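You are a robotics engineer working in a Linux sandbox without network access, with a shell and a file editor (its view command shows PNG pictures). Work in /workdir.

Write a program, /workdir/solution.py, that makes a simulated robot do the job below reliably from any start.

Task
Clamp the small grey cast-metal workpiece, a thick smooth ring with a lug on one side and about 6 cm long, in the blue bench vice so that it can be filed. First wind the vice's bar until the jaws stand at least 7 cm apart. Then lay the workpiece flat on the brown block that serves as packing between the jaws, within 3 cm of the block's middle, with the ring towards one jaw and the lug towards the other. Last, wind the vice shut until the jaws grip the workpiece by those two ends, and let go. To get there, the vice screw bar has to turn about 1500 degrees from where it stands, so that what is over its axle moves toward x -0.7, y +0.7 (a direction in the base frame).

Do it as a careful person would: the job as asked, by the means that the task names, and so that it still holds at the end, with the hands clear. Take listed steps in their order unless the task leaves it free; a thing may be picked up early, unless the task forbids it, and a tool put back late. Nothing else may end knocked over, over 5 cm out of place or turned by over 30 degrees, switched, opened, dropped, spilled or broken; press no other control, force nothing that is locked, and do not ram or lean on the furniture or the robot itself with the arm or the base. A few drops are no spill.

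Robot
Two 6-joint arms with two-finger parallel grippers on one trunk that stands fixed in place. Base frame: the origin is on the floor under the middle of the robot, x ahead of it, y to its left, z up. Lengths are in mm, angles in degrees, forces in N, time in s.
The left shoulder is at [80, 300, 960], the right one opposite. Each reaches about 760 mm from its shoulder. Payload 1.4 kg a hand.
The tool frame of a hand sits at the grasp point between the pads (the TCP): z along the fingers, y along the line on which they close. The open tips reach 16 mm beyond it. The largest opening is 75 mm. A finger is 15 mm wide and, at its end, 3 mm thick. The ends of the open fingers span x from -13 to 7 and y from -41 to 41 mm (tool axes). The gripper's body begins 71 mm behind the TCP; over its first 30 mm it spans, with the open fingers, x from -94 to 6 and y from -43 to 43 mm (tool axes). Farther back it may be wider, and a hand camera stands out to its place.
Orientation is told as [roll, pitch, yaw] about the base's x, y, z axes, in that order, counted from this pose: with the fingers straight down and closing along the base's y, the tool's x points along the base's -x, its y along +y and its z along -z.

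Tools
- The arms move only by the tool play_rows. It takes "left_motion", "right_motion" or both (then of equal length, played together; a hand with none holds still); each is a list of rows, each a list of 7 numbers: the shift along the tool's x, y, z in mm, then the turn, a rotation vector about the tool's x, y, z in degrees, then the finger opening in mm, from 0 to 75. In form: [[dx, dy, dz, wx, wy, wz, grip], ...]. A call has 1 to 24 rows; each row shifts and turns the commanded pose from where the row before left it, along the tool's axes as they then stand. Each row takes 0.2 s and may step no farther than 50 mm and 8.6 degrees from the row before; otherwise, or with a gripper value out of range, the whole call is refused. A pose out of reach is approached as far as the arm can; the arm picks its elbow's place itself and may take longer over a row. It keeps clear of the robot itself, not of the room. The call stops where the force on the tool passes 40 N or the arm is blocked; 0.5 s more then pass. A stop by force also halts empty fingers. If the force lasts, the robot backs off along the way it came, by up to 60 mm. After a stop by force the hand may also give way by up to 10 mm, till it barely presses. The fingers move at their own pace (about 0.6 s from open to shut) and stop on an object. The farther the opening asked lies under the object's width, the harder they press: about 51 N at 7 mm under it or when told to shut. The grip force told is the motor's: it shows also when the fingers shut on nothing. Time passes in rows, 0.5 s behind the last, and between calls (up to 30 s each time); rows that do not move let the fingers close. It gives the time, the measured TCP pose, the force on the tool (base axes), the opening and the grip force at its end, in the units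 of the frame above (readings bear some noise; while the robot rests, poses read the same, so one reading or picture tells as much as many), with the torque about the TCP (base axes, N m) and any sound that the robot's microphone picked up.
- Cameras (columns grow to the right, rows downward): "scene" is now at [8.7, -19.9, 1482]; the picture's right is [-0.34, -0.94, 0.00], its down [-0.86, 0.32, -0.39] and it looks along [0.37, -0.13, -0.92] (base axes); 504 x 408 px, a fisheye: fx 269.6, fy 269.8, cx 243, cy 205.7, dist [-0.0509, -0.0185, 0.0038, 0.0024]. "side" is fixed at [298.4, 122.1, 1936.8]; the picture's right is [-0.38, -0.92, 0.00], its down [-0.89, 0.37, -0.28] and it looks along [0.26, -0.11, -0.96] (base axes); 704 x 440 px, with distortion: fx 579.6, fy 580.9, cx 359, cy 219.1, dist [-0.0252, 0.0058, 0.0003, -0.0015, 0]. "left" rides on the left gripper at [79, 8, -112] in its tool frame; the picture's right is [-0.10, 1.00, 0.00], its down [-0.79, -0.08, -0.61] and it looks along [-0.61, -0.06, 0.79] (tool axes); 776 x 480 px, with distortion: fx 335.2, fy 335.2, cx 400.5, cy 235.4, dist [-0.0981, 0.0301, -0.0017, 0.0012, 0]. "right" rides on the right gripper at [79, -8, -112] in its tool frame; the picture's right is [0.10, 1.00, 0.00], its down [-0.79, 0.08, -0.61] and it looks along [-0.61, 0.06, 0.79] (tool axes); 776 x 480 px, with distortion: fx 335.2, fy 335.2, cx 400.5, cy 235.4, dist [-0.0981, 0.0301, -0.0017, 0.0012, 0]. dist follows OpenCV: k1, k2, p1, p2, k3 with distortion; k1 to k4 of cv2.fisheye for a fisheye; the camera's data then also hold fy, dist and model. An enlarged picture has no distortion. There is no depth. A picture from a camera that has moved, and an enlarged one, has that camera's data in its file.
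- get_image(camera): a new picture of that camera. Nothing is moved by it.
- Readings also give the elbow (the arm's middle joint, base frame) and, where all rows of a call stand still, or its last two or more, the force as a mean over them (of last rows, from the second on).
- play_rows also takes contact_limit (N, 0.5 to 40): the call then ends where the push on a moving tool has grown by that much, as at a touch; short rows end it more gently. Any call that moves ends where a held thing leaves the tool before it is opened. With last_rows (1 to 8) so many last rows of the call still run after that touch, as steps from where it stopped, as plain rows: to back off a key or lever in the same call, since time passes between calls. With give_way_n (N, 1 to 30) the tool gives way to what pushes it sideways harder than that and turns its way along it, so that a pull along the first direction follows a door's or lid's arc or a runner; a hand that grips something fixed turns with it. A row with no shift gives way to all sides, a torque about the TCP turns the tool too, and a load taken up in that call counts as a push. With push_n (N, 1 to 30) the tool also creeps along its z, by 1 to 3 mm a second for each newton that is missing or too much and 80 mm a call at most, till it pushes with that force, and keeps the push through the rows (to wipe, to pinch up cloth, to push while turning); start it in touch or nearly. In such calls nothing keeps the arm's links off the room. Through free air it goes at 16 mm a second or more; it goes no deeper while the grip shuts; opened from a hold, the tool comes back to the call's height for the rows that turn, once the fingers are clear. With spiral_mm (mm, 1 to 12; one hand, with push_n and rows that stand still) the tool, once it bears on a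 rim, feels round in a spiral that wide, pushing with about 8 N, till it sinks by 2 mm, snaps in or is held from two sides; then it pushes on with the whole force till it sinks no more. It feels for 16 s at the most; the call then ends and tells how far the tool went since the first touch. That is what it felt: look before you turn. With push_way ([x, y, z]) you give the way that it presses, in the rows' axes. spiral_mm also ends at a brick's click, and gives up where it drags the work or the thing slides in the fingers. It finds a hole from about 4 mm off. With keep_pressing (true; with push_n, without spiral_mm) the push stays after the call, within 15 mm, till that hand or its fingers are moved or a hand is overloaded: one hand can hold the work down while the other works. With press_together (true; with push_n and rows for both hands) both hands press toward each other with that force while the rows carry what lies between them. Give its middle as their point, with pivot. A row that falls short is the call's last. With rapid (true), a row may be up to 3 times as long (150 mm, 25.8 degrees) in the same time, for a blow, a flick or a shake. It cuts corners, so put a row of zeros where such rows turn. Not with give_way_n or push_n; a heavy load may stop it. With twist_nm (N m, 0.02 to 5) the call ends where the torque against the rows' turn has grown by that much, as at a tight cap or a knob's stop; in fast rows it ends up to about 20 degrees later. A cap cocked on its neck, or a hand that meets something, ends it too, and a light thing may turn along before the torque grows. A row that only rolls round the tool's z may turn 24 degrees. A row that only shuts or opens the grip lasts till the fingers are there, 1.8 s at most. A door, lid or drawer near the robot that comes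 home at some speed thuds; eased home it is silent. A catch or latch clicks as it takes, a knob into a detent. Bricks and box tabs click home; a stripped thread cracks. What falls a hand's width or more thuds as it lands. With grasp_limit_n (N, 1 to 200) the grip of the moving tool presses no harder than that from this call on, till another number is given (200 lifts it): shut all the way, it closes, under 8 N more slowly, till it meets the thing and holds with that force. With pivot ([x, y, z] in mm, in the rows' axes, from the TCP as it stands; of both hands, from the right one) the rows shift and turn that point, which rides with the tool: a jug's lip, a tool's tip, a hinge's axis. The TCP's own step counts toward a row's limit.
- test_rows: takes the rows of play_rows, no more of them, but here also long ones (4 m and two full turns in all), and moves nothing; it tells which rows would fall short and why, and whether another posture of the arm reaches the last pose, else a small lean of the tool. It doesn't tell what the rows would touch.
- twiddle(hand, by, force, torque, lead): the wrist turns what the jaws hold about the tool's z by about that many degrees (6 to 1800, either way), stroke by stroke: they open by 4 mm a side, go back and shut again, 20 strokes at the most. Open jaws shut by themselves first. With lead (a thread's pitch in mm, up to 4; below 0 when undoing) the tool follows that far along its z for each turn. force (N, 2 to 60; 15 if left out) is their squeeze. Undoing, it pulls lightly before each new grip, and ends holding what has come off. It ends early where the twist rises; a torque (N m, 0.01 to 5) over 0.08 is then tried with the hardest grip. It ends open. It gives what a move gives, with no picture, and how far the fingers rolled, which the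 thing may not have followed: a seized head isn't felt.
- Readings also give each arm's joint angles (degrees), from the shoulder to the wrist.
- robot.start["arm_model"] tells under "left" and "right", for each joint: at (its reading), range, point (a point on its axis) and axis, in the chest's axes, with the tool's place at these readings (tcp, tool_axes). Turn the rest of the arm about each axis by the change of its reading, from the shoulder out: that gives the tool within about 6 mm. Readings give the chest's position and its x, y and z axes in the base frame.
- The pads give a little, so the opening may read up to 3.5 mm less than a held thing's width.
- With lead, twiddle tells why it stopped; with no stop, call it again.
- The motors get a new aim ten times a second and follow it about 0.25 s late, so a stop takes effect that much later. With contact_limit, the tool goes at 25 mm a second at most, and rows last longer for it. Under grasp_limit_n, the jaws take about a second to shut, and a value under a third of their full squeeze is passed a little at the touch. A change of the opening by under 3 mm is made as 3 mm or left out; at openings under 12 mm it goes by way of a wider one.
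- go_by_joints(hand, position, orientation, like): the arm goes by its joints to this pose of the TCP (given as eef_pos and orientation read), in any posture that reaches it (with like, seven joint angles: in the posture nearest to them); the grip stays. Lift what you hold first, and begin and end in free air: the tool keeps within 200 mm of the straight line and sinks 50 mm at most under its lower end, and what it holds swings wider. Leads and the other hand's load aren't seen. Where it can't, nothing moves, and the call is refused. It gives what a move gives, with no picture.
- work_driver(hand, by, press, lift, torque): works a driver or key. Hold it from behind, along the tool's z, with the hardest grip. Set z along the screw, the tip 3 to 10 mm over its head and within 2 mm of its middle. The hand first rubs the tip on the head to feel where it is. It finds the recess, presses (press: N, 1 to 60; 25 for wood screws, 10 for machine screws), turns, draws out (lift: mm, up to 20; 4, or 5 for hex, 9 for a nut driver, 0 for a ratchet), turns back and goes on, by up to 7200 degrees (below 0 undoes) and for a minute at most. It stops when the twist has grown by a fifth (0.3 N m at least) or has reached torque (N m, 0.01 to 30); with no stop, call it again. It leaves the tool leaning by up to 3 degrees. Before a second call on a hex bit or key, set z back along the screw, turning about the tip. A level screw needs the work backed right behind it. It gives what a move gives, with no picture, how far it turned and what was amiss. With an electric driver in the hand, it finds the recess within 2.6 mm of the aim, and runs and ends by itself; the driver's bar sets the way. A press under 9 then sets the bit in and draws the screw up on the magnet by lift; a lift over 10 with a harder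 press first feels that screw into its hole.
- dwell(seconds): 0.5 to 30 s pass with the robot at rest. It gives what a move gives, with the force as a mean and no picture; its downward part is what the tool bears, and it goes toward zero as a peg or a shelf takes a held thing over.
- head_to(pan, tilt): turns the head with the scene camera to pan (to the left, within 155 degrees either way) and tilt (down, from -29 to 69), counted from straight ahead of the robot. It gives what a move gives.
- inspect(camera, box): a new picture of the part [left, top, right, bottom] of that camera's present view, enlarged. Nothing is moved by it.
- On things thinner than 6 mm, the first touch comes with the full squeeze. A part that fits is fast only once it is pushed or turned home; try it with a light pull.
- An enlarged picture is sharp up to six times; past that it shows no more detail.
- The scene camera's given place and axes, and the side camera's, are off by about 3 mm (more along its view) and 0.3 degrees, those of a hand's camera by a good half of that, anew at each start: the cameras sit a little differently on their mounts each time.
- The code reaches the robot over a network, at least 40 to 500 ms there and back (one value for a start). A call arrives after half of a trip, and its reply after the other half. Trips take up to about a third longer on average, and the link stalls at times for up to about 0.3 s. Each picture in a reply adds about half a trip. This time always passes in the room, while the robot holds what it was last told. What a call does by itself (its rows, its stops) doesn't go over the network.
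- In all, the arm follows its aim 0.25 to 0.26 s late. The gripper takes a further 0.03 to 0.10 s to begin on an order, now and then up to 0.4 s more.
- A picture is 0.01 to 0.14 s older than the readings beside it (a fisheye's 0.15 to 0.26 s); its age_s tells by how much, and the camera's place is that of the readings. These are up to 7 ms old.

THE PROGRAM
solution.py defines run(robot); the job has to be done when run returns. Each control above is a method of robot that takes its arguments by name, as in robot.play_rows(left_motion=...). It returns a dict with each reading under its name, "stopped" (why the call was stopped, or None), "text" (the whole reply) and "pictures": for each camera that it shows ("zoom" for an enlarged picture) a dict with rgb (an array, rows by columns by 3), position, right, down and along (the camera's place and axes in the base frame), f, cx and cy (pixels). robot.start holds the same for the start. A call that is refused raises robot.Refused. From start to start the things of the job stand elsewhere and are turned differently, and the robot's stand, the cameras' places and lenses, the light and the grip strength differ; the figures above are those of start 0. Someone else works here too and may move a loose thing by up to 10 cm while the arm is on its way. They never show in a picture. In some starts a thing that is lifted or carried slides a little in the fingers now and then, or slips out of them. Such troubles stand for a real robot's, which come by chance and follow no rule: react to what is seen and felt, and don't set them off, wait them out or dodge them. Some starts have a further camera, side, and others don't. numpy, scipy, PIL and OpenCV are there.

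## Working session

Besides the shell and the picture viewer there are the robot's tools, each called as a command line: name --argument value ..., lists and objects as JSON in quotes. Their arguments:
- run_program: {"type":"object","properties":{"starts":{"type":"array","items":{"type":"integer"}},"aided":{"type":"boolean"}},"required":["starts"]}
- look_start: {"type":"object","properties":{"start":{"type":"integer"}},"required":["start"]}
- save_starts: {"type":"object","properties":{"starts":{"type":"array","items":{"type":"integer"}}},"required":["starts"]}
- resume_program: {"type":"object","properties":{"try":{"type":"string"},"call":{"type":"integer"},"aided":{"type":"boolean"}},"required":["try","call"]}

Start 0 reads:
time_s: 0.0
left_eef_pos: [305.8, 300.1, 884.5]
left_orientation: [0.4, -0.1, -0.4]
left_ft_force: [-0.6, 0.1, 0.6]
left_torque: [0.0, -0.02, 0.0]
left_finger_gap: 75.0
left_finger_force: 0.1
left_joint angles: [0.3, 7.9, 0.0, 118.4, 53.7, 90.4, -0.2]
left_elbow: [115.9, 300.1, 1221.0]
right_eef_pos: [397.6, -297.8, 884.3]
right_orientation: [0.4, -0.1, 0.5]
right_ft_force: [-0.7, 0.7, -0.7]
right_torque: [0.02, -0.02, 0.0]
right_finger_gap: 75.0
right_finger_force: 0.0
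right_joint angles: [0.2, 26.8, 0.0, 93.3, 59.8, 89.6, -0.3]
right_elbow: [199.1, -299.0, 1196.0]
chest position: [0.1, -0.2, 960.0]
chest axes: [[1.0, 0.0, 0.0], [0.0, 1.0, 0.0], [0.0, 0.0, 1.0]]
head pan, tilt: [-20.0, 67.0]
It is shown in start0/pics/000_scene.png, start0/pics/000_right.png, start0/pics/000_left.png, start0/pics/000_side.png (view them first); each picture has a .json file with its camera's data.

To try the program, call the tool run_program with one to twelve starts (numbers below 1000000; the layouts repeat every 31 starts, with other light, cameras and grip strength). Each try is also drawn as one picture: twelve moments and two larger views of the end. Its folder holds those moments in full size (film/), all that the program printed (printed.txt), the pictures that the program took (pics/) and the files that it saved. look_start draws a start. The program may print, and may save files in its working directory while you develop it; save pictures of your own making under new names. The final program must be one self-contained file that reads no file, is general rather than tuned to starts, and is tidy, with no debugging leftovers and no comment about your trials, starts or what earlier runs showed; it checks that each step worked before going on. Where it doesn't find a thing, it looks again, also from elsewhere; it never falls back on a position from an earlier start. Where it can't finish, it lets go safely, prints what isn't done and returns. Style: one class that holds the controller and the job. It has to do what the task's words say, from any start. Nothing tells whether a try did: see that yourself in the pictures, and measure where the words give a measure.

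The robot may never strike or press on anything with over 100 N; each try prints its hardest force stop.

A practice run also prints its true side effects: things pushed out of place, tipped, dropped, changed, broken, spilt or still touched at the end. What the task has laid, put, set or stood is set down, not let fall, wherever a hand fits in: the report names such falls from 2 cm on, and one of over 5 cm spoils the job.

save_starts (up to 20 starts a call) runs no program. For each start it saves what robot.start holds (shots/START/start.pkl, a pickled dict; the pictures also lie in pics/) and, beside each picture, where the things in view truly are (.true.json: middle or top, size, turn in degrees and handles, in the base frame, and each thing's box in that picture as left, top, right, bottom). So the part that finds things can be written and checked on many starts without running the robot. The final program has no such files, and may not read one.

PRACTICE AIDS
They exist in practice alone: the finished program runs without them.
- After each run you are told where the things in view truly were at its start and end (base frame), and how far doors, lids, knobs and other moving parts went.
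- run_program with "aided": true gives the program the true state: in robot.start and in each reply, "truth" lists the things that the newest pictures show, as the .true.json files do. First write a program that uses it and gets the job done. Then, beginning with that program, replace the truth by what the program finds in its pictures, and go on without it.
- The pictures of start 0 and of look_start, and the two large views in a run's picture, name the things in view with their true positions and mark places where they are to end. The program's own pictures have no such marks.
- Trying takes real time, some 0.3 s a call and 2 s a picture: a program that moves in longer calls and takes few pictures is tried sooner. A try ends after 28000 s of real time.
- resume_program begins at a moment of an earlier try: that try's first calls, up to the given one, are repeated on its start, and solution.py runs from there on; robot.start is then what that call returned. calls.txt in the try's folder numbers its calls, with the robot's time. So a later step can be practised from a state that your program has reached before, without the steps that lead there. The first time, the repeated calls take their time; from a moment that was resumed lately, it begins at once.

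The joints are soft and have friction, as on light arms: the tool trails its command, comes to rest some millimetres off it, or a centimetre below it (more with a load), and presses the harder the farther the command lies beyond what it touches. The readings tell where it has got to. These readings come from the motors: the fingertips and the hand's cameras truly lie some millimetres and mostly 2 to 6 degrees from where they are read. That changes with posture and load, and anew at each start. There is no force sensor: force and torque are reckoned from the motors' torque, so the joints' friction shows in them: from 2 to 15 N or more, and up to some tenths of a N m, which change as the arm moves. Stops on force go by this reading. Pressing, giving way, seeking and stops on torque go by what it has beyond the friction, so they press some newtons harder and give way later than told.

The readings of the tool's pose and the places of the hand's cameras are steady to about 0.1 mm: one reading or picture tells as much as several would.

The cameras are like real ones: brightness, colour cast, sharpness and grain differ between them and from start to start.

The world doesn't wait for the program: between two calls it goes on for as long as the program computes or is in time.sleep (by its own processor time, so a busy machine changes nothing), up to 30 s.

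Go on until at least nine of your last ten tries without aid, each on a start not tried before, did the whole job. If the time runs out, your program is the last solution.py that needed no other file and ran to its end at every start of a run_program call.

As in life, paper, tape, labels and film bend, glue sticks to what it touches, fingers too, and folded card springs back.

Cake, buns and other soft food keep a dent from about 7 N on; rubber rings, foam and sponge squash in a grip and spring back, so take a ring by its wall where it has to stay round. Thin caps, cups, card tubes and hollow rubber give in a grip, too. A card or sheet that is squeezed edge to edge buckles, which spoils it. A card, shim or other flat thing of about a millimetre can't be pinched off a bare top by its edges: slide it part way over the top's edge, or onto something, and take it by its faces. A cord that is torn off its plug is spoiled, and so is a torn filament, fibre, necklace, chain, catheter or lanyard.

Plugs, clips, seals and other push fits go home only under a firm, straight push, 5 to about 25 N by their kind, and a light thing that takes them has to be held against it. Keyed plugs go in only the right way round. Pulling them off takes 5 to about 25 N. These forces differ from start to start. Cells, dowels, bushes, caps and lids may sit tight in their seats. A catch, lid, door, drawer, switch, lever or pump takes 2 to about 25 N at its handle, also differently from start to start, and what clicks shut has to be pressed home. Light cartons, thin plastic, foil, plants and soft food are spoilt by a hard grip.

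```bash
cd /workdir; ls -laR . | head -60; cat start0/pics/*.json; nproc; free -g; python3 -c "import sys,cv2,scipy,numpy;print(sys.version,cv2.__version__,scipy.__version__,numpy.__version__)"
```

```text
.:
total 16
drwxr-xr-x  4 agent agent 4096 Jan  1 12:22 .
drwxr-xr-x 22 root  root  4096 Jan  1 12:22 ..
drwxr-xr-x  2 agent agent 4096 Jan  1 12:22 pics
drwxr-xr-x  3 agent agent 4096 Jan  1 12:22 start0

./pics:
total 8
drwxr-xr-x 2 agent agent 4096 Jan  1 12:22 .
drwxr-xr-x 4 agent agent 4096 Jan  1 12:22 ..

./start0:
total 12
drwxr-xr-x 3 agent agent 4096 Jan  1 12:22 .
drwxr-xr-x 4 agent agent 4096 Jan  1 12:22 ..
drwxr-xr-x 2 agent agent 4096 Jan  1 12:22 pics

./start0/pics:
total 1852
drwxr-xr-x 2 agent agent   4096 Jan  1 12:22 .
drwxr-xr-x 3 agent agent   4096 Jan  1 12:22 ..
-rw-r--r-- 1 agent agent    274 Jan  1  1970 000_left.json
-rw-r--r-- 1 agent agent 546217 Jan  1  1970 000_left.png
-rw-r--r-- 1 agent agent    275 Jan  1  1970 000_right.json
-rw-r--r-- 1 agent agent 528891 Jan  1  1970 000_right.png
-rw-r--r-- 1 agent agent    272 Jan  1  1970 000_scene.json
-rw-r--r-- 1 agent agent 317933 Jan  1  1970 000_scene.png
-rw-r--r-- 1 agent agent    276 Jan  1  1970 000_side.json
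-rw-r--r-- 1 agent agent 468076 Jan  1  1970 000_side.png
{"position": [225.9, 307.9, 996.6], "right": [0.1059, 0.9943, 0.0076], "down": [0.786, -0.0884, 0.6119], "along": [0.6091, -0.0588, -0.7909], "f": 335.2, "cx": 400.5, "cy": 235.4, "fy": 335.2, "dist": [-0.0981, 0.0301, -0.0017, 0.0012, 0], "model": "radial", "age_s": 0.039}{"position": [317.6, -306.7, 996.9], "right": [-0.1056, 0.9944, 0.0069], "down": [0.7854, 0.0791, 0.6139], "along": [0.6099, 0.0702, -0.7893], "f": 335.2, "cx": 400.5, "cy": 235.4, "fy": 335.2, "dist": [-0.0981, 0.0301, -0.0017, 0.0012, 0], "model": "radial", "age_s": 0.052}{"position": [8.7, -19.9, 1482.0], "right": [-0.3425, -0.9395, 0.0], "down": [-0.8648, 0.3152, -0.3908], "along": [0.3671, -0.1338, -0.9205], "f": 269.6, "cx": 243.0, "cy": 205.7, "fy": 269.8, "dist": [-0.0509, -0.0185, 0.0038, 0.0024], "model": "fisheye", "age_s": 0.186}{"position": [298.4, 122.1, 1936.8], "right": [-0.3829, -0.9238, 0.0], "down": [-0.8873, 0.3678, -0.2784], "along": [0.2572, -0.1066, -0.9605], "f": 579.6, "cx": 359.0, "cy": 219.1, "fy": 580.9, "dist": [-0.0252, 0.0058, 0.0003, -0.0015, 0], "model": "radial", "age_s": 0.048}2
               total        used        free      shared  buff/cache   available
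Mem:               3           0           3           0           0           3
Swap:              0           0           0
3.13.15 (main, Aug  5 2026, 12:25:43) [GCC 15.3.0] 4.12.0 1.16.1 2.3.5
```

View /workdir/start0/pics/000_scene.png

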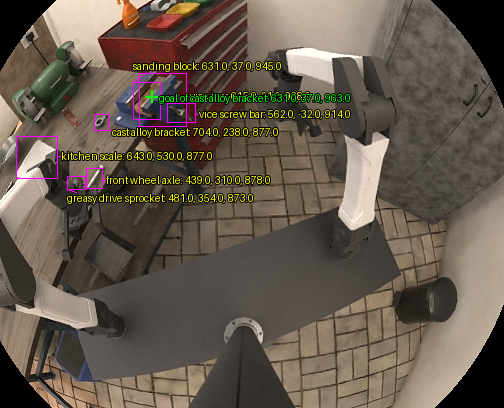

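View /workdir/start0/pics/000_right.png

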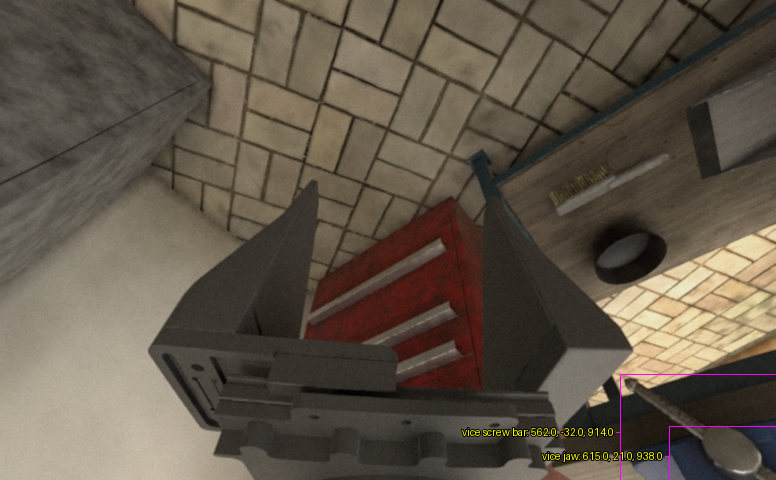

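View /workdir/start0/pics/000_left.png

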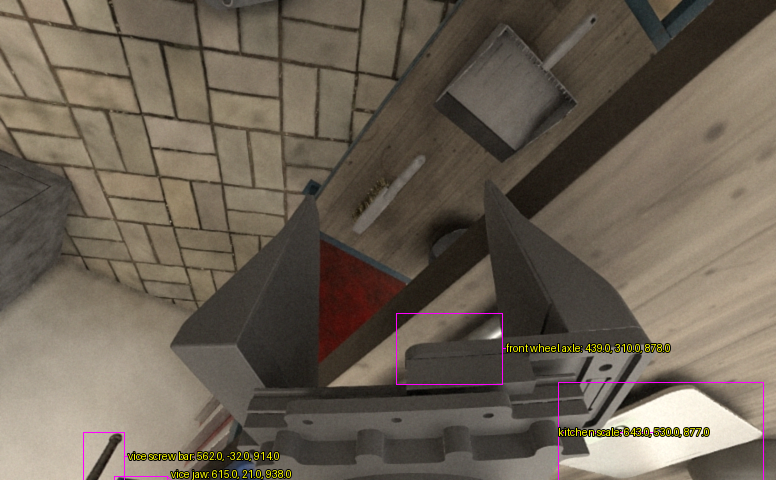

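View /workdir/start0/pics/000_side.png

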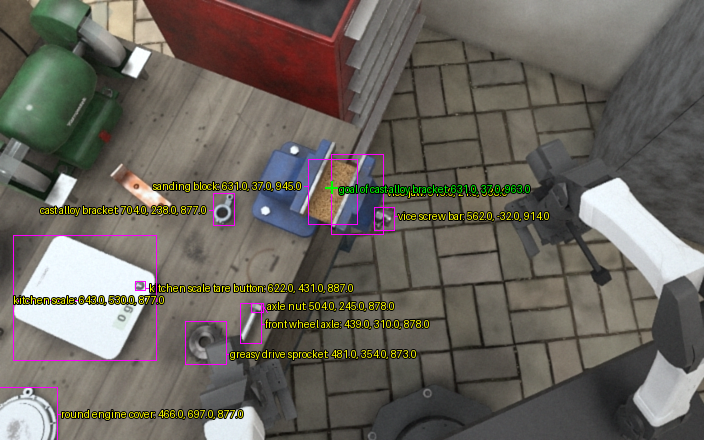

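save_starts --starts '[0,1,2,3,4,5,6,7,8,9,10,11,12,13,14,15,16,17,18,19]'

```text
shots/0: start.pkl, pics/000_scene.true.json, pics/000_right.true.json, pics/000_left.true.json, pics/000_side.true.json
shots/1: start.pkl, pics/000_scene.true.json, pics/000_right.true.json, pics/000_left.true.json, pics/000_side.true.json
shots/2: start.pkl, pics/000_scene.true.json, pics/000_right.true.json, pics/000_left.true.json, pics/000_side.true.json
shots/3: start.pkl, pics/000_scene.true.json, pics/000_right.true.json, pics/000_left.true.json, pics/000_side.true.json
shots/4: start.pkl, pics/000_scene.true.json, pics/000_right.true.json, pics/000_left.true.json, pics/000_side.true.json
shots/5: start.pkl, pics/000_scene.true.json, pics/000_right.true.json, pics/000_left.true.json, pics/000_side.true.json
shots/6: start.pkl, pics/000_scene.true.json, pics/000_right.true.json, pics/000_left.true.json, pics/000_side.true.json
shots/7: start.pkl, pics/000_scene.true.json, pics/000_right.true.json, pics/000_left.true.json, pics/000_side.true.json
shots/8: start.pkl, pics/000_scene.true.json, pics/000_right.true.json, pics/000_left.true.json, pics/000_side.true.json
shots/9: start.pkl, pics/000_scene.true.json, pics/000_right.true.json, pics/000_left.true.json, pics/000_side.true.json
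shots/10: start.pkl, pics/000_scene.true.json, pics/000_right.true.json, pics/000_left.true.json, pics/000_side.true.json
shots/11: start.pkl, pics/000_scene.true.json, pics/000_right.true.json, pics/000_left.true.json, pics/000_side.true.json
shots/12: start.pkl, pics/000_scene.true.json, pics/000_right.true.json, pics/000_left.true.json, pics/000_side.true.json
shots/13: start.pkl, pics/000_scene.true.json, pics/000_right.true.json, pics/000_left.true.json, pics/000_side.true.json
shots/14: start.pkl, pics/000_scene.true.json, pics/000_right.true.json, pics/000_left.true.json, pics/000_side.true.json
shots/15: start.pkl, pics/000_scene.true.json, pics/000_right.true.json, pics/000_left.true.json, pics/000_side.true.json
shots/16: start.pkl, pics/000_scene.true.json, pics/000_right.true.json, pics/000_left.true.json, pics/000_side.true.json
shots/17: start.pkl, pics/000_scene.true.json, pics/000_right.true.json, pics/000_left.true.json, pics/000_side.true.json
shots/18: start.pkl, pics/000_scene.true.json, pics/000_right.true.json, pics/000_left.true.json, pics/000_side.true.json
shots/19: start.pkl, pics/000_scene.true.json, pics/000_right.true.json, pics/000_left.true.json, pics/000_side.true.json
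```

```bash
cd /workdir; ls shots shots/0 shots/0/pics; cat shots/0/pics/000_side.true.json; echo; python3 -c "
import pickle
d=pickle.load(open('shots/0/start.pkl','rb'))
for k,v in d.items():
    if k=='pictures':
        for c,p in v.items(): print(c,{a:(b if a!='rgb' else b.shape) for a,b in p.items()})
    else: print(k,repr(v))
"
```

```text
shots:
0
1
10
11
12
13
14
15
16
17
18
19
2
3
4
5
6
7
8
9

shots/0:
pics
start.pkl

shots/0/pics:
000_left.json
000_left.png
000_left.true.json
000_right.json
000_right.png
000_right.true.json
000_scene.json
000_scene.png
000_scene.true.json
000_side.json
000_side.png
000_side.true.json
{"time_s": 0.0, "things": [{"name": "vice screw bar", "centre": [562.0, -32.0, 914.0], "handles": [[561.0, -33.0, 914.0]], "moves": "turns", "axis": [-0.71, -0.71, 0.0], "pivot": [573.0, -21.0, 914.0], "now": 3000.0, "shut_open": [0.0, 200.0], "box": [374, 207, 394, 230]}, {"name": "cast alloy bracket", "centre": [704.0, 238.0, 877.0], "size": [62.0, 34.0, 18.0], "yaw": 139.0, "tilt": 0, "foot_top_z": [868.0, 886.0], "box": [213, 193, 234, 225]}, {"name": "sanding block", "centre": [631.0, 37.0, 945.0], "size": [110.0, 62.0, 30.0], "yaw": -45.0, "tilt": 0, "foot_top_z": [930.0, 960.0], "box": [308, 159, 357, 224]}, {"name": "front wheel axle", "centre": [439.0, 310.0, 878.0], "size": [22.0, 19.0, 198.0], "yaw": 45.0, "tilt": 90, "foot_top_z": [868.0, 887.0], "box": [240, 303, 261, 343]}, {"name": "greasy drive sprocket", "centre": [481.0, 354.0, 873.0], "size": [75.0, 74.0, 10.0], "yaw": -45.0, "tilt": 0, "foot_top_z": [868.0, 878.0], "box": [185, 321, 226, 364]}, {"name": "axle nut", "centre": [504.0, 245.0, 878.0], "size": [22.0, 19.0, 10.0], "yaw": 45.0, "tilt": 90, "foot_top_z": [868.0, 887.0], "box": [251, 303, 263, 312]}, {"name": "kitchen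 scale tare button", "centre": [622.0, 431.0, 887.0], "handles": [[622.0, 431.0, 889.0]], "moves": "slides", "axis": [0.0, 0.0, -1.0], "now": -0.0, "shut_open": [0.0, 2.0], "box": [135, 281, 145, 290]}, {"name": "vice jaw", "centre": [615.0, 21.0, 938.0], "moves": "slides", "axis": [-0.71, -0.71, 0.0], "now": 50.0, "shut_open": [0.0, 80.0], "box": [331, 154, 383, 234]}, {"name": "kitchen scale", "centre": [643.0, 530.0, 877.0], "size": [170.0, 220.0, 18.0], "yaw": -45.0, "tilt": 0, "foot_top_z": [868.0, 886.0], "box": [13, 235, 156, 360]}, {"name": "round engine cover", "centre": [466.0, 697.0, 877.0], "size": [133.0, 129.0, 18.0], "yaw": -25.0, "tilt": 0, "foot_top_z": [868.0, 886.0], "box": [-2, 387, 57, 446]}]}
stopped None
text 'time_s: 0.0\nleft_eef_pos: [305.8, 300.1, 884.5]\nleft_orientation: [0.4, -0.1, -0.4]\nleft_ft_force: [-0.6, 0.1, 0.6]\nleft_torque: [0.0, -0.02, 0.0]\nleft_finger_gap: 75.0\nleft_finger_force: 0.1\nleft_joint angles: [0.3, 7.9, 0.0, 118.4, 53.7, 90.4, -0.2]\nleft_elbow: [115.9, 300.1, 1221.0]\nright_eef_pos: [397.6, -297.8, 884.3]\nright_orientation: [0.4, -0.1, 0.5]\nright_ft_force: [-0.7, 0.7, -0.7]\nright_torque: [0.02, -0.02, 0.0]\nright_finger_gap: 75.0\nright_finger_force: 0.0\nright_joint angles: [0.2, 26.8, 0.0, 93.3, 59.8, 89.6, -0.3]\nright_elbow: [199.1, -299.0, 1196.0]\nchest position: [0.1, -0.2, 960.0]\nchest axes: [[1.0, 0.0, 0.0], [0.0, 1.0, 0.0], [0.0, 0.0, 1.0]]\nhead pan, tilt: [-20.0, 67.0]'
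time_s 0.0
left_eef_pos [305.8, 300.1, 884.5]
left_orientation [0.4, -0.1, -0.4]
left_ft_force [-0.6, 0.1, 0.6]
left_torque [0.0, -0.02, 0.0]
left_finger_gap 75.0
left_finger_force 0.1
left_joint angles [0.3, 7.9, 0.0, 118.4, 53.7, 90.4, -0.2]
left_elbow [115.9, 300.1, 1221.0]
right_eef_pos [397.6, -297.8, 884.3]
right_orientation [0.4, -0.1, 0.5]
right_ft_force [-0.7, 0.7, -0.7]
right_torque [0.02, -0.02, 0.0]
right_finger_gap 75.0
right_finger_force 0.0
right_joint angles [0.2, 26.8, 0.0, 93.3, 59.8, 89.6, -0.3]
right_elbow [199.1, -299.0, 1196.0]
chest position [0.1, -0.2, 960.0]
chest axes [[1.0, 0.0, 0.0], [0.0, 1.0, 0.0], [0.0, 0.0, 1.0]]
head pan, tilt [-20.0, 67.0]
scene {'position': array([   8.7,  -19.9, 1482. ]), 'right': array([-0.3425, -0.9395,  0.    ]), 'down': array([-0.8648,  0.3152, -0.3908]), 'along': array([ 0.3671, -0.1338, -0.9205]), 'f': 269.6, 'cx': 243.0, 'cy': 205.7, 'fy': 269.8, 'dist': array([-0.0509, -0.0185,  0.0038,  0.0024]), 'model': 'fisheye', 'age_s': 0.186, 'rgb': (408, 504, 3)}
right {'position': array([ 317.6, -306.7,  996.9]), 'right': array([-0.1056,  0.9944,  0.0069]), 'down': array([0.7854, 0.0791, 0.6139]), 'along': array([ 0.6099,  0.0702, -0.7893]), 'f': 335.2, 'cx': 400.5, 'cy': 235.4, 'fy': 335.2, 'dist': array([-0.0981,  0.0301, -0.0017,  0.0012,  0.    ]), 'model': 'radial', 'age_s': 0.052, 'rgb': (480, 776, 3)}
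left {'position': array([225.9, 307.9, 996.6]), 'right': array([0.1059, 0.9943, 0.0076]), 'down': array([ 0.786 , -0.0884,  0.6119]), 'along': array([ 0.6091, -0.0588, -0.7909]), 'f': 335.2, 'cx': 400.5, 'cy': 235.4, 'fy': 335.2, 'dist': array([-0.0981,  0.0301, -0.0017,  0.0012,  0.    ]), 'model': 'radial', 'age_s': 0.039, 'rgb': (480, 776, 3)}
side {'position': array([ 298.4,  122.1, 1936.8]), 'right': array([-0.3829, -0.9238,  0.    ]), 'down': array([-0.8873,  0.3678, -0.2784]), 'along': array([ 0.2572, -0.1066, -0.9605]), 'f': 579.6, 'cx': 359.0, 'cy': 219.1, 'fy': 580.9, 'dist': array([-0.0252,  0.0058,  0.0003, -0.0015,  0.    ]), 'model': 'radial', 'age_s': 0.048, 'rgb': (440, 704, 3)}
arm_model {'left': {'at': [0.25, 7.92, 0.0, 118.35, 53.67, 90.38, -0.19], 'range': [[-148.0, 173.0], [-88.0, 118.0], [0.0, 0.0], [2.0, 175.0], [-88.0, 88.0], [2.0, 178.0], [-118.0, 118.0]], 'point': [[60.0, 300.0, -40.9], [80.0, 299.9, 0.0], [80.0, 299.9, 0.0], [116.4, 299.7, 261.5], [349.4, 298.7, 164.9], [389.0, 298.5, 91.0], [349.5, 299.0, 55.6]], 'axis': [[0.0, 0.0, -1.0], [0.0044, 1.0, 0.0], [0.0, 0.0, 0.0], [0.0044, 1.0, 0.0], [0.0044, 1.0, 0.0], [1.0, -0.0044, 0.0011], [-0.0011, -0.0066, 1.0]], 'slides': [False, False, False, False, False, False, False], 'tcp': [305.7, 300.2, -75.4], 'tool_axes': [[-1.0, 0.0077, -0.0011], [0.0077, 0.9999, 0.0066], [0.0011, 0.0066, -1.0]]}, 'right': {'at': [0.24, 26.8, 0.0, 93.31, 59.77, 89.63, -0.27], 'range': [[-148.0, 173.0], [-88.0, 118.0], [0.0, 0.0], [2.0, 175.0], [-88.0, 88.0], [2.0, 178.0], [-118.0, 118.0]], 'point': [[60.0, -300.0, -40.9], [80.0, -299.9, 0.0], [80.0, -299.9, 0.0], [199.0, -299.4, 235.6], [441.1, -298.4, 164.7], [480.7, -298.2, 90.7], [441.3, -298.2, 55.4]], 'axis': [[0.0, 0.0, 1.0], [-0.0042, 1.0, 0.0], [0.0, 0.0, 0.0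], [-0.0042, 1.0, 0.0], [-0.0042, 1.0, 0.0], [-1.0, -0.0042, -0.0022], [0.0021, 0.0065, -1.0]], 'slides': [False, False, False, False, False, False, False], 'tcp': [397.6, -297.7, -75.7], 'tool_axes': [[-1.0, -0.0089, -0.0022], [-0.0089, 0.9999, 0.0065], [0.0021, 0.0065, -1.0]]}}
```

save_starts --starts '[20,21,22,23,24,25,26,27,28,29,30,31,32,33,34,35,36,37,38,39]'

```text
shots/20: start.pkl, pics/000_scene.true.json, pics/000_right.true.json, pics/000_left.true.json, pics/000_side.true.json
shots/21: start.pkl, pics/000_scene.true.json, pics/000_right.true.json, pics/000_left.true.json, pics/000_side.true.json
shots/22: start.pkl, pics/000_scene.true.json, pics/000_right.true.json, pics/000_left.true.json, pics/000_side.true.json
shots/23: start.pkl, pics/000_scene.true.json, pics/000_right.true.json, pics/000_left.true.json, pics/000_side.true.json
shots/24: start.pkl, pics/000_scene.true.json, pics/000_right.true.json, pics/000_left.true.json, pics/000_side.true.json
shots/25: start.pkl, pics/000_scene.true.json, pics/000_right.true.json, pics/000_left.true.json, pics/000_side.true.json
shots/26: start.pkl, pics/000_scene.true.json, pics/000_right.true.json, pics/000_left.true.json, pics/000_side.true.json
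shots/27: start.pkl, pics/000_scene.true.json, pics/000_right.true.json, pics/000_left.true.json, pics/000_side.true.json
shots/28: start.pkl, pics/000_scene.true.json, pics/000_right.true.json, pics/000_left.true.json, pics/000_side.true.json
shots/29: start.pkl, pics/000_scene.true.json, pics/000_right.true.json, pics/000_left.true.json, pics/000_side.true.json
shots/30: start.pkl, pics/000_scene.true.json, pics/000_right.true.json, pics/000_left.true.json, pics/000_side.true.json
shots/31: start.pkl, pics/000_scene.true.json, pics/000_right.true.json, pics/000_left.true.json, pics/000_side.true.json
shots/32: start.pkl, pics/000_scene.true.json, pics/000_right.true.json, pics/000_left.true.json, pics/000_side.true.json
shots/33: start.pkl, pics/000_scene.true.json, pics/000_right.true.json, pics/000_left.true.json, pics/000_side.true.json
shots/34: start.pkl, pics/000_scene.true.json, pics/000_right.true.json, pics/000_left.true.json, pics/000_side.true.json
shots/35: start.pkl, pics/000_scene.true.json, pics/000_right.true.json, pics/000_left.true.json, pics/000_side.true.json
shots/36: start.pkl, pics/000_scene.true.json, pics/000_right.true.json, pics/000_left.true.json, pics/000_side.true.json
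shots/37: start.pkl, pics/000_scene.true.json, pics/000_right.true.json, pics/000_left.true.json, pics/000_side.true.json
shots/38: start.pkl, pics/000_scene.true.json, pics/000_right.true.json, pics/000_left.true.json, pics/000_side.true.json
shots/39: start.pkl, pics/000_scene.true.json, pics/000_right.true.json, pics/000_left.true.json, pics/000_side.true.json
```

```bash
cd /workdir; cat > summ.py <<'E'
import pickle,json,glob,os,numpy as np
for s in sorted(map(int,os.listdir('shots'))):
    d=pickle.load(open(f'shots/{s}/start.pkl','rb'))
    T={}
    for f in glob.glob(f'shots/{s}/pics/*.true.json'):
        for t in json.load(open(f))['things']: T[t['name']]=t
    b=T.get('vice screw bar',{});w=T.get('cast alloy bracket',{});k=T.get('sanding block',{});j=T.get('vice jaw',{})
    print(s,list(d['pictures'])[3:],'bar',b.get('centre'),b.get('pivot'),b.get('axis'),b.get('now'),b.get('handles'),'| jaw',j.get('now'),'| blk',k.get('centre'),k.get('size'),k.get('yaw'),'| wp',w.get('centre'),w.get('size'),w.get('yaw'),'|',d['left_eef_pos'],d['right_eef_pos'],d['head pan, tilt'],d['chest position'])
E
python3 summ.py
```

```text
0 ['side'] bar [562.0, -32.0, 914.0] [573.0, -21.0, 914.0] [-0.71, -0.71, 0.0] 3000.0 [[561.0, -33.0, 914.0]] | jaw 50.0 | blk [631.0, 37.0, 945.0] [110.0, 62.0, 30.0] -45.0 | wp [704.0, 238.0, 877.0] [62.0, 34.0, 18.0] 139.0 | [305.8, 300.1, 884.5] [397.6, -297.8, 884.3] [-20.0, 67.0] [0.1, -0.2, 960.0]
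1 ['side'] bar [425.0, -70.0, 914.0] [441.0, -70.0, 914.0] [-1.0, 0.0, 0.0] 3000.0 [[423.0, -70.0, 914.0]] | jaw 50.0 | blk [522.0, -70.0, 945.0] [110.0, 62.0, 30.0] -90.0 | wp [577.0, 62.0, 877.0] [62.0, 34.0, 18.0] 106.0 | [398.3, 303.0, 885.8] [396.9, -302.5, 884.4] [12.3, 62.1] [-0.0, -0.0, 960.0]
2 ['side'] bar [392.0, 4.0, 914.0] [404.0, -8.0, 914.0] [-0.71, 0.71, 0.0] 3000.0 [[391.0, 5.0, 914.0]] | jaw 50.0 | blk [461.0, -65.0, 945.0] [110.0, 62.0, 30.0] -135.0 | wp [654.0, -133.0, 877.0] [62.0, 34.0, 18.0] -100.0 | [397.7, 300.4, 887.8] [397.9, -299.1, 886.4] [-14.7, 37.6] [0.0, -0.1, 960.1]
3 ['side'] bar [425.0, -120.0, 914.0] [441.0, -120.0, 914.0] [-1.0, 0.0, 0.0] 3000.0 [[423.0, -120.0, 914.0]] | jaw 50.0 | blk [522.0, -120.0, 945.0] [110.0, 62.0, 30.0] -90.0 | wp [612.0, -1.0, 877.0] [62.0, 34.0, 18.0] 167.0 | [396.8, 299.5, 885.6] [398.1, -302.5, 884.5] [-14.0, 41.0] [-0.1, 0.0, 960.1]
4 ['side'] bar [475.0, -70.0, 914.0] [491.0, -70.0, 914.0] [-1.0, 0.0, 0.0] 3000.0 [[473.0, -70.0, 914.0]] | jaw 50.0 | blk [572.0, -70.0, 945.0] [110.0, 62.0, 30.0] -90.0 | wp [806.0, 86.0, 877.0] [62.0, 34.0, 18.0] 48.0 | [397.2, 300.6, 885.0] [397.0, -300.5, 884.6] [12.6, 47.0] [-0.1, -0.1, 960.2]
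5 ['side'] bar [525.0, -70.0, 914.0] [541.0, -70.0, 914.0] [-1.0, 0.0, 0.0] 3000.0 [[523.0, -70.0, 914.0]] | jaw 50.0 | blk [622.0, -70.0, 945.0] [110.0, 62.0, 30.0] -90.0 | wp [818.0, 130.0, 877.0] [62.0, 34.0, 18.0] 62.0 | [398.1, 301.5, 885.1] [396.4, -297.8, 884.2] [-3.5, 55.2] [0.1, -0.2, 960.3]
6 ['side'] bar [475.0, -120.0, 914.0] [491.0, -120.0, 914.0] [-1.0, 0.0, 0.0] 3000.0 [[473.0, -120.0, 914.0]] | jaw 50.0 | blk [572.0, -120.0, 945.0] [110.0, 62.0, 30.0] -90.0 | wp [632.0, 50.0, 877.0] [62.0, 34.0, 18.0] 88.0 | [398.0, 300.8, 886.2] [397.7, -302.8, 884.5] [-2.5, 28.1] [0.1, 0.0, 960.1]
7 ['side'] bar [562.0, -32.0, 914.0] [573.0, -21.0, 914.0] [-0.71, -0.71, 0.0] 3000.0 [[561.0, -33.0, 914.0]] | jaw 50.0 | blk [631.0, 37.0, 945.0] [110.0, 62.0, 30.0] -45.0 | wp [700.0, 226.0, 877.0] [62.0, 34.0, 18.0] -124.0 | [306.6, 300.1, 884.9] [396.5, -301.4, 884.2] [-22.6, 51.4] [-0.3, 0.1, 959.9]
8 ['side'] bar [475.0, -70.0, 914.0] [491.0, -70.0, 914.0] [-1.0, 0.0, 0.0] 3000.0 [[473.0, -70.0, 914.0]] | jaw 50.0 | blk [572.0, -70.0, 945.0] [110.0, 62.0, 30.0] -90.0 | wp [703.0, 119.0, 877.0] [62.0, 34.0, 18.0] 89.0 | [397.0, 302.4, 884.8] [397.2, -302.8, 884.3] [-20.5, 68.8] [-0.1, -0.0, 960.0]
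9 ['side'] bar [475.0, -70.0, 914.0] [491.0, -70.0, 914.0] [-1.0, 0.0, 0.0] 3000.0 [[473.0, -70.0, 914.0]] | jaw 50.0 | blk [572.0, -70.0, 945.0] [110.0, 62.0, 30.0] -90.0 | wp [659.0, 79.0, 877.0] [62.0, 34.0, 18.0] 33.0 | [398.2, 300.1, 886.0] [397.3, -303.0, 884.3] [11.6, 62.0] [0.0, 0.0, 960.1]
10 ['side'] bar [475.0, -120.0, 914.0] [491.0, -120.0, 914.0] [-1.0, 0.0, 0.0] 3000.0 [[473.0, -120.0, 914.0]] | jaw 50.0 | blk [572.0, -120.0, 945.0] [110.0, 62.0, 30.0] -90.0 | wp [648.0, 72.0, 877.0] [62.0, 34.0, 18.0] 7.0 | [397.7, 297.6, 885.6] [397.6, -302.7, 884.6] [-27.9, 68.8] [-0.1, 0.1, 960.0]
11 ['side'] bar [475.0, -70.0, 914.0] [491.0, -70.0, 914.0] [-1.0, 0.0, 0.0] 3000.0 [[473.0, -70.0, 914.0]] | jaw 50.0 | blk [572.0, -70.0, 945.0] [110.0, 62.0, 30.0] -90.0 | wp [670.0, 81.0, 877.0] [62.0, 34.0, 18.0] -158.0 | [397.0, 299.9, 885.4] [398.3, -297.0, 884.1] [-24.8, 39.4] [0.1, 0.0, 960.1]
12 ['side'] bar [425.0, -170.0, 914.0] [441.0, -170.0, 914.0] [-1.0, 0.0, 0.0] 3000.0 [[423.0, -170.0, 914.0]] | jaw 50.0 | blk [522.0, -170.0, 945.0] [110.0, 62.0, 30.0] -90.0 | wp [614.0, -27.0, 877.0] [62.0, 34.0, 18.0] 26.0 | [396.6, 299.6, 887.6] [396.9, -299.3, 886.8] [7.2, 52.4] [0.1, 0.1, 959.9]
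13 ['side'] bar [421.0, 251.0, 914.0] [432.0, 262.0, 914.0] [-0.71, -0.71, 0.0] 3000.0 [[419.0, 250.0, 914.0]] | jaw 50.0 | blk [489.0, 320.0, 945.0] [110.0, 62.0, 30.0] -45.0 | wp [477.0, 557.0, 877.0] [62.0, 34.0, 18.0] 104.0 | [161.1, 539.4, 875.5] [395.0, -298.4, 884.6] [25.0, 27.9] [-0.1, -0.0, 960.0]
14 ['side'] bar [425.0, -70.0, 914.0] [441.0, -70.0, 914.0] [-1.0, 0.0, 0.0] 3000.0 [[423.0, -70.0, 914.0]] | jaw 50.0 | blk [522.0, -70.0, 945.0] [110.0, 62.0, 30.0] -90.0 | wp [682.0, 100.0, 877.0] [62.0, 34.0, 18.0] -56.0 | [396.7, 302.7, 885.6] [397.4, -302.3, 884.2] [-2.5, 66.8] [-0.1, 0.1, 959.9]
15 ['side'] bar [421.0, 180.0, 914.0] [432.0, 192.0, 914.0] [-0.71, -0.71, 0.0] 3000.0 [[419.0, 179.0, 914.0]] | jaw 50.0 | blk [489.0, 249.0, 945.0] [110.0, 62.0, 30.0] -45.0 | wp [536.0, 477.0, 877.0] [62.0, 34.0, 18.0] 97.0 | [307.8, 302.4, 884.4] [397.6, -299.6, 884.3] [18.0, 31.3] [-0.1, -0.3, 960.0]
16 ['side'] bar [475.0, -170.0, 914.0] [491.0, -170.0, 914.0] [-1.0, 0.0, 0.0] 3000.0 [[473.0, -170.0, 914.0]] | jaw 50.0 | blk [572.0, -170.0, 945.0] [110.0, 62.0, 30.0] -90.0 | wp [715.0, 73.0, 877.0] [62.0, 34.0, 18.0] -89.0 | [393.6, 300.0, 892.0] [397.9, -301.7, 884.5] [-30.9, 41.5] [0.0, -0.0, 960.1]
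17 ['side'] bar [633.0, -103.0, 914.0] [644.0, -91.0, 914.0] [-0.71, -0.71, 0.0] 3000.0 [[631.0, -104.0, 914.0]] | jaw 50.0 | blk [701.0, -34.0, 945.0] [110.0, 62.0, 30.0] -45.0 | wp [755.0, 211.0, 877.0] [62.0, 34.0, 18.0] -7.0 | [398.4, 299.4, 891.8] [400.3, -300.4, 889.2] [2.3, 26.0] [0.1, 0.1, 960.0]
18 ['side'] bar [525.0, -70.0, 914.0] [541.0, -70.0, 914.0] [-1.0, 0.0, 0.0] 3000.0 [[523.0, -70.0, 914.0]] | jaw 50.0 | blk [622.0, -70.0, 945.0] [110.0, 62.0, 30.0] -90.0 | wp [751.0, 131.0, 877.0] [62.0, 34.0, 18.0] -178.0 | [392.8, 298.8, 890.2] [393.7, -303.0, 884.4] [12.8, 57.8] [0.1, 0.2, 960.0]
19 ['side'] bar [421.0, 180.0, 914.0] [432.0, 192.0, 914.0] [-0.71, -0.71, 0.0] 3000.0 [[419.0, 179.0, 914.0]] | jaw 50.0 | blk [489.0, 249.0, 945.0] [110.0, 62.0, 30.0] -45.0 | wp [527.0, 523.0, 877.0] [62.0, 34.0, 18.0] 26.0 | [308.4, 297.9, 885.4] [397.2, -302.3, 884.3] [14.0, 54.0] [0.0, -0.0, 959.9]
20 ['side'] bar [475.0, -170.0, 914.0] [491.0, -170.0, 914.0] [-1.0, 0.0, 0.0] 3000.0 [[473.0, -170.0, 914.0]] | jaw 50.0 | blk [572.0, -170.0, 945.0] [110.0, 62.0, 30.0] -90.0 | wp [634.0, -49.0, 877.0] [62.0, 34.0, 18.0] 65.0 | [394.8, 302.6, 889.5] [395.6, -299.7, 884.5] [-2.7, 65.8] [-0.1, 0.2, 960.0]
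21 ['side'] bar [425.0, -120.0, 914.0] [441.0, -120.0, 914.0] [-1.0, 0.0, 0.0] 3000.0 [[423.0, -120.0, 914.0]] | jaw 50.0 | blk [522.0, -120.0, 945.0] [110.0, 62.0, 30.0] -90.0 | wp [717.0, 89.0, 877.0] [62.0, 34.0, 18.0] 79.0 | [393.5, 298.0, 889.8] [396.7, -301.9, 884.2] [9.0, 49.2] [-0.2, 0.1, 960.1]
22 ['side'] bar [425.0, -120.0, 914.0] [441.0, -120.0, 914.0] [-1.0, 0.0, 0.0] 3000.0 [[423.0, -120.0, 914.0]] | jaw 50.0 | blk [522.0, -120.0, 945.0] [110.0, 62.0, 30.0] -90.0 | wp [626.0, 15.0, 877.0] [62.0, 34.0, 18.0] -39.0 | [397.4, 299.0, 885.0] [394.0, -300.0, 884.3] [-17.4, 67.1] [-0.0, -0.0, 960.0]
23 ['side'] bar [475.0, -20.0, 914.0] [491.0, -20.0, 914.0] [-1.0, 0.0, 0.0] 3000.0 [[473.0, -20.0, 914.0]] | jaw 50.0 | blk [572.0, -20.0, 945.0] [110.0, 62.0, 30.0] -90.0 | wp [705.0, 87.0, 877.0] [62.0, 34.0, 18.0] -155.0 | [397.7, 301.3, 885.7] [397.6, -300.6, 884.7] [-25.5, 32.4] [0.0, -0.1, 960.1]
24 ['side'] bar [633.0, -103.0, 914.0] [644.0, -91.0, 914.0] [-0.71, -0.71, 0.0] 3000.0 [[631.0, -104.0, 914.0]] | jaw 50.0 | blk [701.0, -34.0, 945.0] [110.0, 62.0, 30.0] -45.0 | wp [702.0, 147.0, 877.0] [62.0, 34.0, 18.0] 68.0 | [306.5, 300.0, 884.6] [395.7, -302.6, 884.4] [19.5, 56.5] [-0.0, 0.1, 959.9]
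25 ['side'] bar [475.0, -70.0, 914.0] [491.0, -70.0, 914.0] [-1.0, 0.0, 0.0] 3000.0 [[473.0, -70.0, 914.0]] | jaw 50.0 | blk [572.0, -70.0, 945.0] [110.0, 62.0, 30.0] -90.0 | wp [749.0, 144.0, 877.0] [62.0, 34.0, 18.0] 156.0 | [394.2, 303.6, 885.6] [398.1, -297.7, 884.4] [12.2, 46.0] [0.1, -0.0, 960.1]
26 ['side'] bar [475.0, -120.0, 914.0] [491.0, -120.0, 914.0] [-1.0, 0.0, 0.0] 3000.0 [[473.0, -120.0, 914.0]] | jaw 50.0 | blk [572.0, -120.0, 945.0] [110.0, 62.0, 30.0] -90.0 | wp [720.0, 126.0, 877.0] [62.0, 34.0, 18.0] 160.0 | [398.4, 302.7, 885.6] [397.6, -303.0, 884.1] [-4.1, 66.8] [0.2, -0.0, 960.1]
27 ['side'] bar [525.0, -120.0, 914.0] [541.0, -120.0, 914.0] [-1.0, 0.0, 0.0] 3000.0 [[523.0, -120.0, 914.0]] | jaw 50.0 | blk [622.0, -120.0, 945.0] [110.0, 62.0, 30.0] -90.0 | wp [695.0, 25.0, 877.0] [62.0, 34.0, 18.0] 37.0 | [398.2, 298.4, 885.9] [393.9, -301.9, 884.6] [-16.7, 62.0] [0.0, -0.1, 959.9]
28 ['side'] bar [392.0, 4.0, 914.0] [404.0, -8.0, 914.0] [-0.71, 0.71, 0.0] 3000.0 [[391.0, 5.0, 914.0]] | jaw 50.0 | blk [461.0, -65.0, 945.0] [110.0, 62.0, 30.0] -135.0 | wp [684.0, -92.0, 877.0] [62.0, 34.0, 18.0] 180.0 | [395.8, 297.6, 887.2] [396.9, -298.8, 886.3] [-35.9, 68.8] [-0.0, -0.1, 959.9]
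29 ['side'] bar [475.0, -70.0, 914.0] [491.0, -70.0, 914.0] [-1.0, 0.0, 0.0] 3000.0 [[473.0, -70.0, 914.0]] | jaw 50.0 | blk [572.0, -70.0, 945.0] [110.0, 62.0, 30.0] -90.0 | wp [763.0, 177.0, 877.0] [62.0, 34.0, 18.0] 172.0 | [397.3, 299.8, 885.1] [396.4, -302.7, 884.2] [12.4, 34.5] [-0.0, 0.0, 960.0]
30 ['side'] bar [475.0, -170.0, 914.0] [491.0, -170.0, 914.0] [-1.0, 0.0, 0.0] 3000.0 [[473.0, -170.0, 914.0]] | jaw 50.0 | blk [572.0, -170.0, 945.0] [110.0, 62.0, 30.0] -90.0 | wp [674.0, -27.0, 877.0] [62.0, 34.0, 18.0] -93.0 | [395.6, 297.4, 888.8] [396.9, -300.5, 884.3] [7.0, 36.3] [-0.1, -0.1, 960.0]
31 ['side'] bar [562.0, -32.0, 914.0] [573.0, -21.0, 914.0] [-0.71, -0.71, 0.0] 3000.0 [[561.0, -33.0, 914.0]] | jaw 50.0 | blk [631.0, 37.0, 945.0] [110.0, 62.0, 30.0] -45.0 | wp [704.0, 238.0, 877.0] [62.0, 34.0, 18.0] 139.0 | [306.2, 300.4, 884.8] [397.4, -302.7, 884.4] [-9.6, 58.4] [0.1, 0.2, 959.9]
32 ['side'] bar [425.0, -70.0, 914.0] [441.0, -70.0, 914.0] [-1.0, 0.0, 0.0] 3000.0 [[423.0, -70.0, 914.0]] | jaw 50.0 | blk [522.0, -70.0, 945.0] [110.0, 62.0, 30.0] -90.0 | wp [577.0, 62.0, 877.0] [62.0, 34.0, 18.0] 106.0 | [398.3, 297.9, 884.9] [397.1, -302.4, 884.6] [29.1, 50.9] [-0.0, 0.0, 960.0]
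33 ['side'] bar [392.0, 4.0, 914.0] [404.0, -8.0, 914.0] [-0.71, 0.71, 0.0] 3000.0 [[391.0, 5.0, 914.0]] | jaw 50.0 | blk [461.0, -65.0, 945.0] [110.0, 62.0, 30.0] -135.0 | wp [654.0, -133.0, 877.0] [62.0, 34.0, 18.0] -100.0 | [397.6, 300.3, 887.7] [397.9, -298.9, 886.5] [-36.2, 40.5] [0.0, -0.2, 959.9]
34 ['side'] bar [425.0, -120.0, 914.0] [441.0, -120.0, 914.0] [-1.0, 0.0, 0.0] 3000.0 [[423.0, -120.0, 914.0]] | jaw 50.0 | blk [522.0, -120.0, 945.0] [110.0, 62.0, 30.0] -90.0 | wp [612.0, -1.0, 877.0] [62.0, 34.0, 18.0] 167.0 | [396.7, 297.7, 885.0] [398.0, -302.3, 884.5] [0.1, 68.8] [0.0, -0.1, 960.1]
35 ['side'] bar [475.0, -70.0, 914.0] [491.0, -70.0, 914.0] [-1.0, 0.0, 0.0] 3000.0 [[473.0, -70.0, 914.0]] | jaw 50.0 | blk [572.0, -70.0, 945.0] [110.0, 62.0, 30.0] -90.0 | wp [806.0, 86.0, 877.0] [62.0, 34.0, 18.0] 48.0 | [397.1, 300.6, 884.8] [396.8, -300.4, 884.6] [-6.9, 58.3] [0.1, 0.0, 960.2]
36 ['side'] bar [525.0, -70.0, 914.0] [541.0, -70.0, 914.0] [-1.0, 0.0, 0.0] 3000.0 [[523.0, -70.0, 914.0]] | jaw 50.0 | blk [622.0, -70.0, 945.0] [110.0, 62.0, 30.0] -90.0 | wp [818.0, 130.0, 877.0] [62.0, 34.0, 18.0] 62.0 | [397.8, 299.9, 885.0] [396.8, -300.1, 884.7] [-15.7, 30.5] [-0.0, 0.1, 960.0]
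37 ['side'] bar [475.0, -120.0, 914.0] [491.0, -120.0, 914.0] [-1.0, 0.0, 0.0] 3000.0 [[473.0, -120.0, 914.0]] | jaw 50.0 | blk [572.0, -120.0, 945.0] [110.0, 62.0, 30.0] -90.0 | wp [632.0, 50.0, 877.0] [62.0, 34.0, 18.0] 88.0 | [397.3, 297.4, 885.4] [397.4, -302.1, 884.5] [2.8, 62.8] [0.0, 0.1, 959.8]
38 ['side'] bar [562.0, -32.0, 914.0] [573.0, -21.0, 914.0] [-0.71, -0.71, 0.0] 3000.0 [[561.0, -33.0, 914.0]] | jaw 50.0 | blk [631.0, 37.0, 945.0] [110.0, 62.0, 30.0] -45.0 | wp [700.0, 226.0, 877.0] [62.0, 34.0, 18.0] -124.0 | [306.7, 299.9, 885.3] [396.2, -302.6, 884.3] [14.6, 45.2] [0.0, -0.2, 960.1]
39 ['side'] bar [475.0, -70.0, 914.0] [491.0, -70.0, 914.0] [-1.0, 0.0, 0.0] 3000.0 [[473.0, -70.0, 914.0]] | jaw 50.0 | blk [572.0, -70.0, 945.0] [110.0, 62.0, 30.0] -90.0 | wp [703.0, 119.0, 877.0] [62.0, 34.0, 18.0] 89.0 | [396.7, 300.1, 884.6] [397.2, -301.0, 884.1] [-31.1, 59.5] [0.0, -0.1, 960.0]
```

```bash
cd /workdir; cat > mont.py <<'E'
import cv2,numpy as np,sys
def mont(ims,cols,labels=None):
    h=max(i.shape[0] for i in ims);w=max(i.shape[1] for i in ims)
    rows=(len(ims)+cols-1)//cols
    M=np.zeros((rows*h,cols*w,3),np.uint8)
    for k,i in enumerate(ims):
        r,c=divmod(k,cols);M[r*h:r*h+i.shape[0],c*w:c*w+i.shape[1]]=i
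        if labels: cv2.putText(M,str(labels[k]),(c*w+4,r*h+16),0,0.55,(0,255,255),2)
    return M
if __name__=='__main__':
    out=sys.argv[1];cols=int(sys.argv[2]);sc=float(sys.argv[3]);fs=sys.argv[4:]
    ims=[cv2.resize(cv2.imread(f),None,fx=sc,fy=sc,interpolation=cv2.INTER_AREA if sc<1 else cv2.INTER_CUBIC) for f in fs]
    cv2.imwrite(out,mont(ims,cols,[f[-32:] for f in fs]))
E
mkdir -p v; python3 mont.py v/a.png 3 0.85 shots/{1,2,3,4,5,12,13,15,17}/pics/000_side.png;  python3 mont.py v/b.png 3 1 shots/{1,2,3,4,5,12,13,15,17}/pics/000_scene.png
```

```text
(no output)
```

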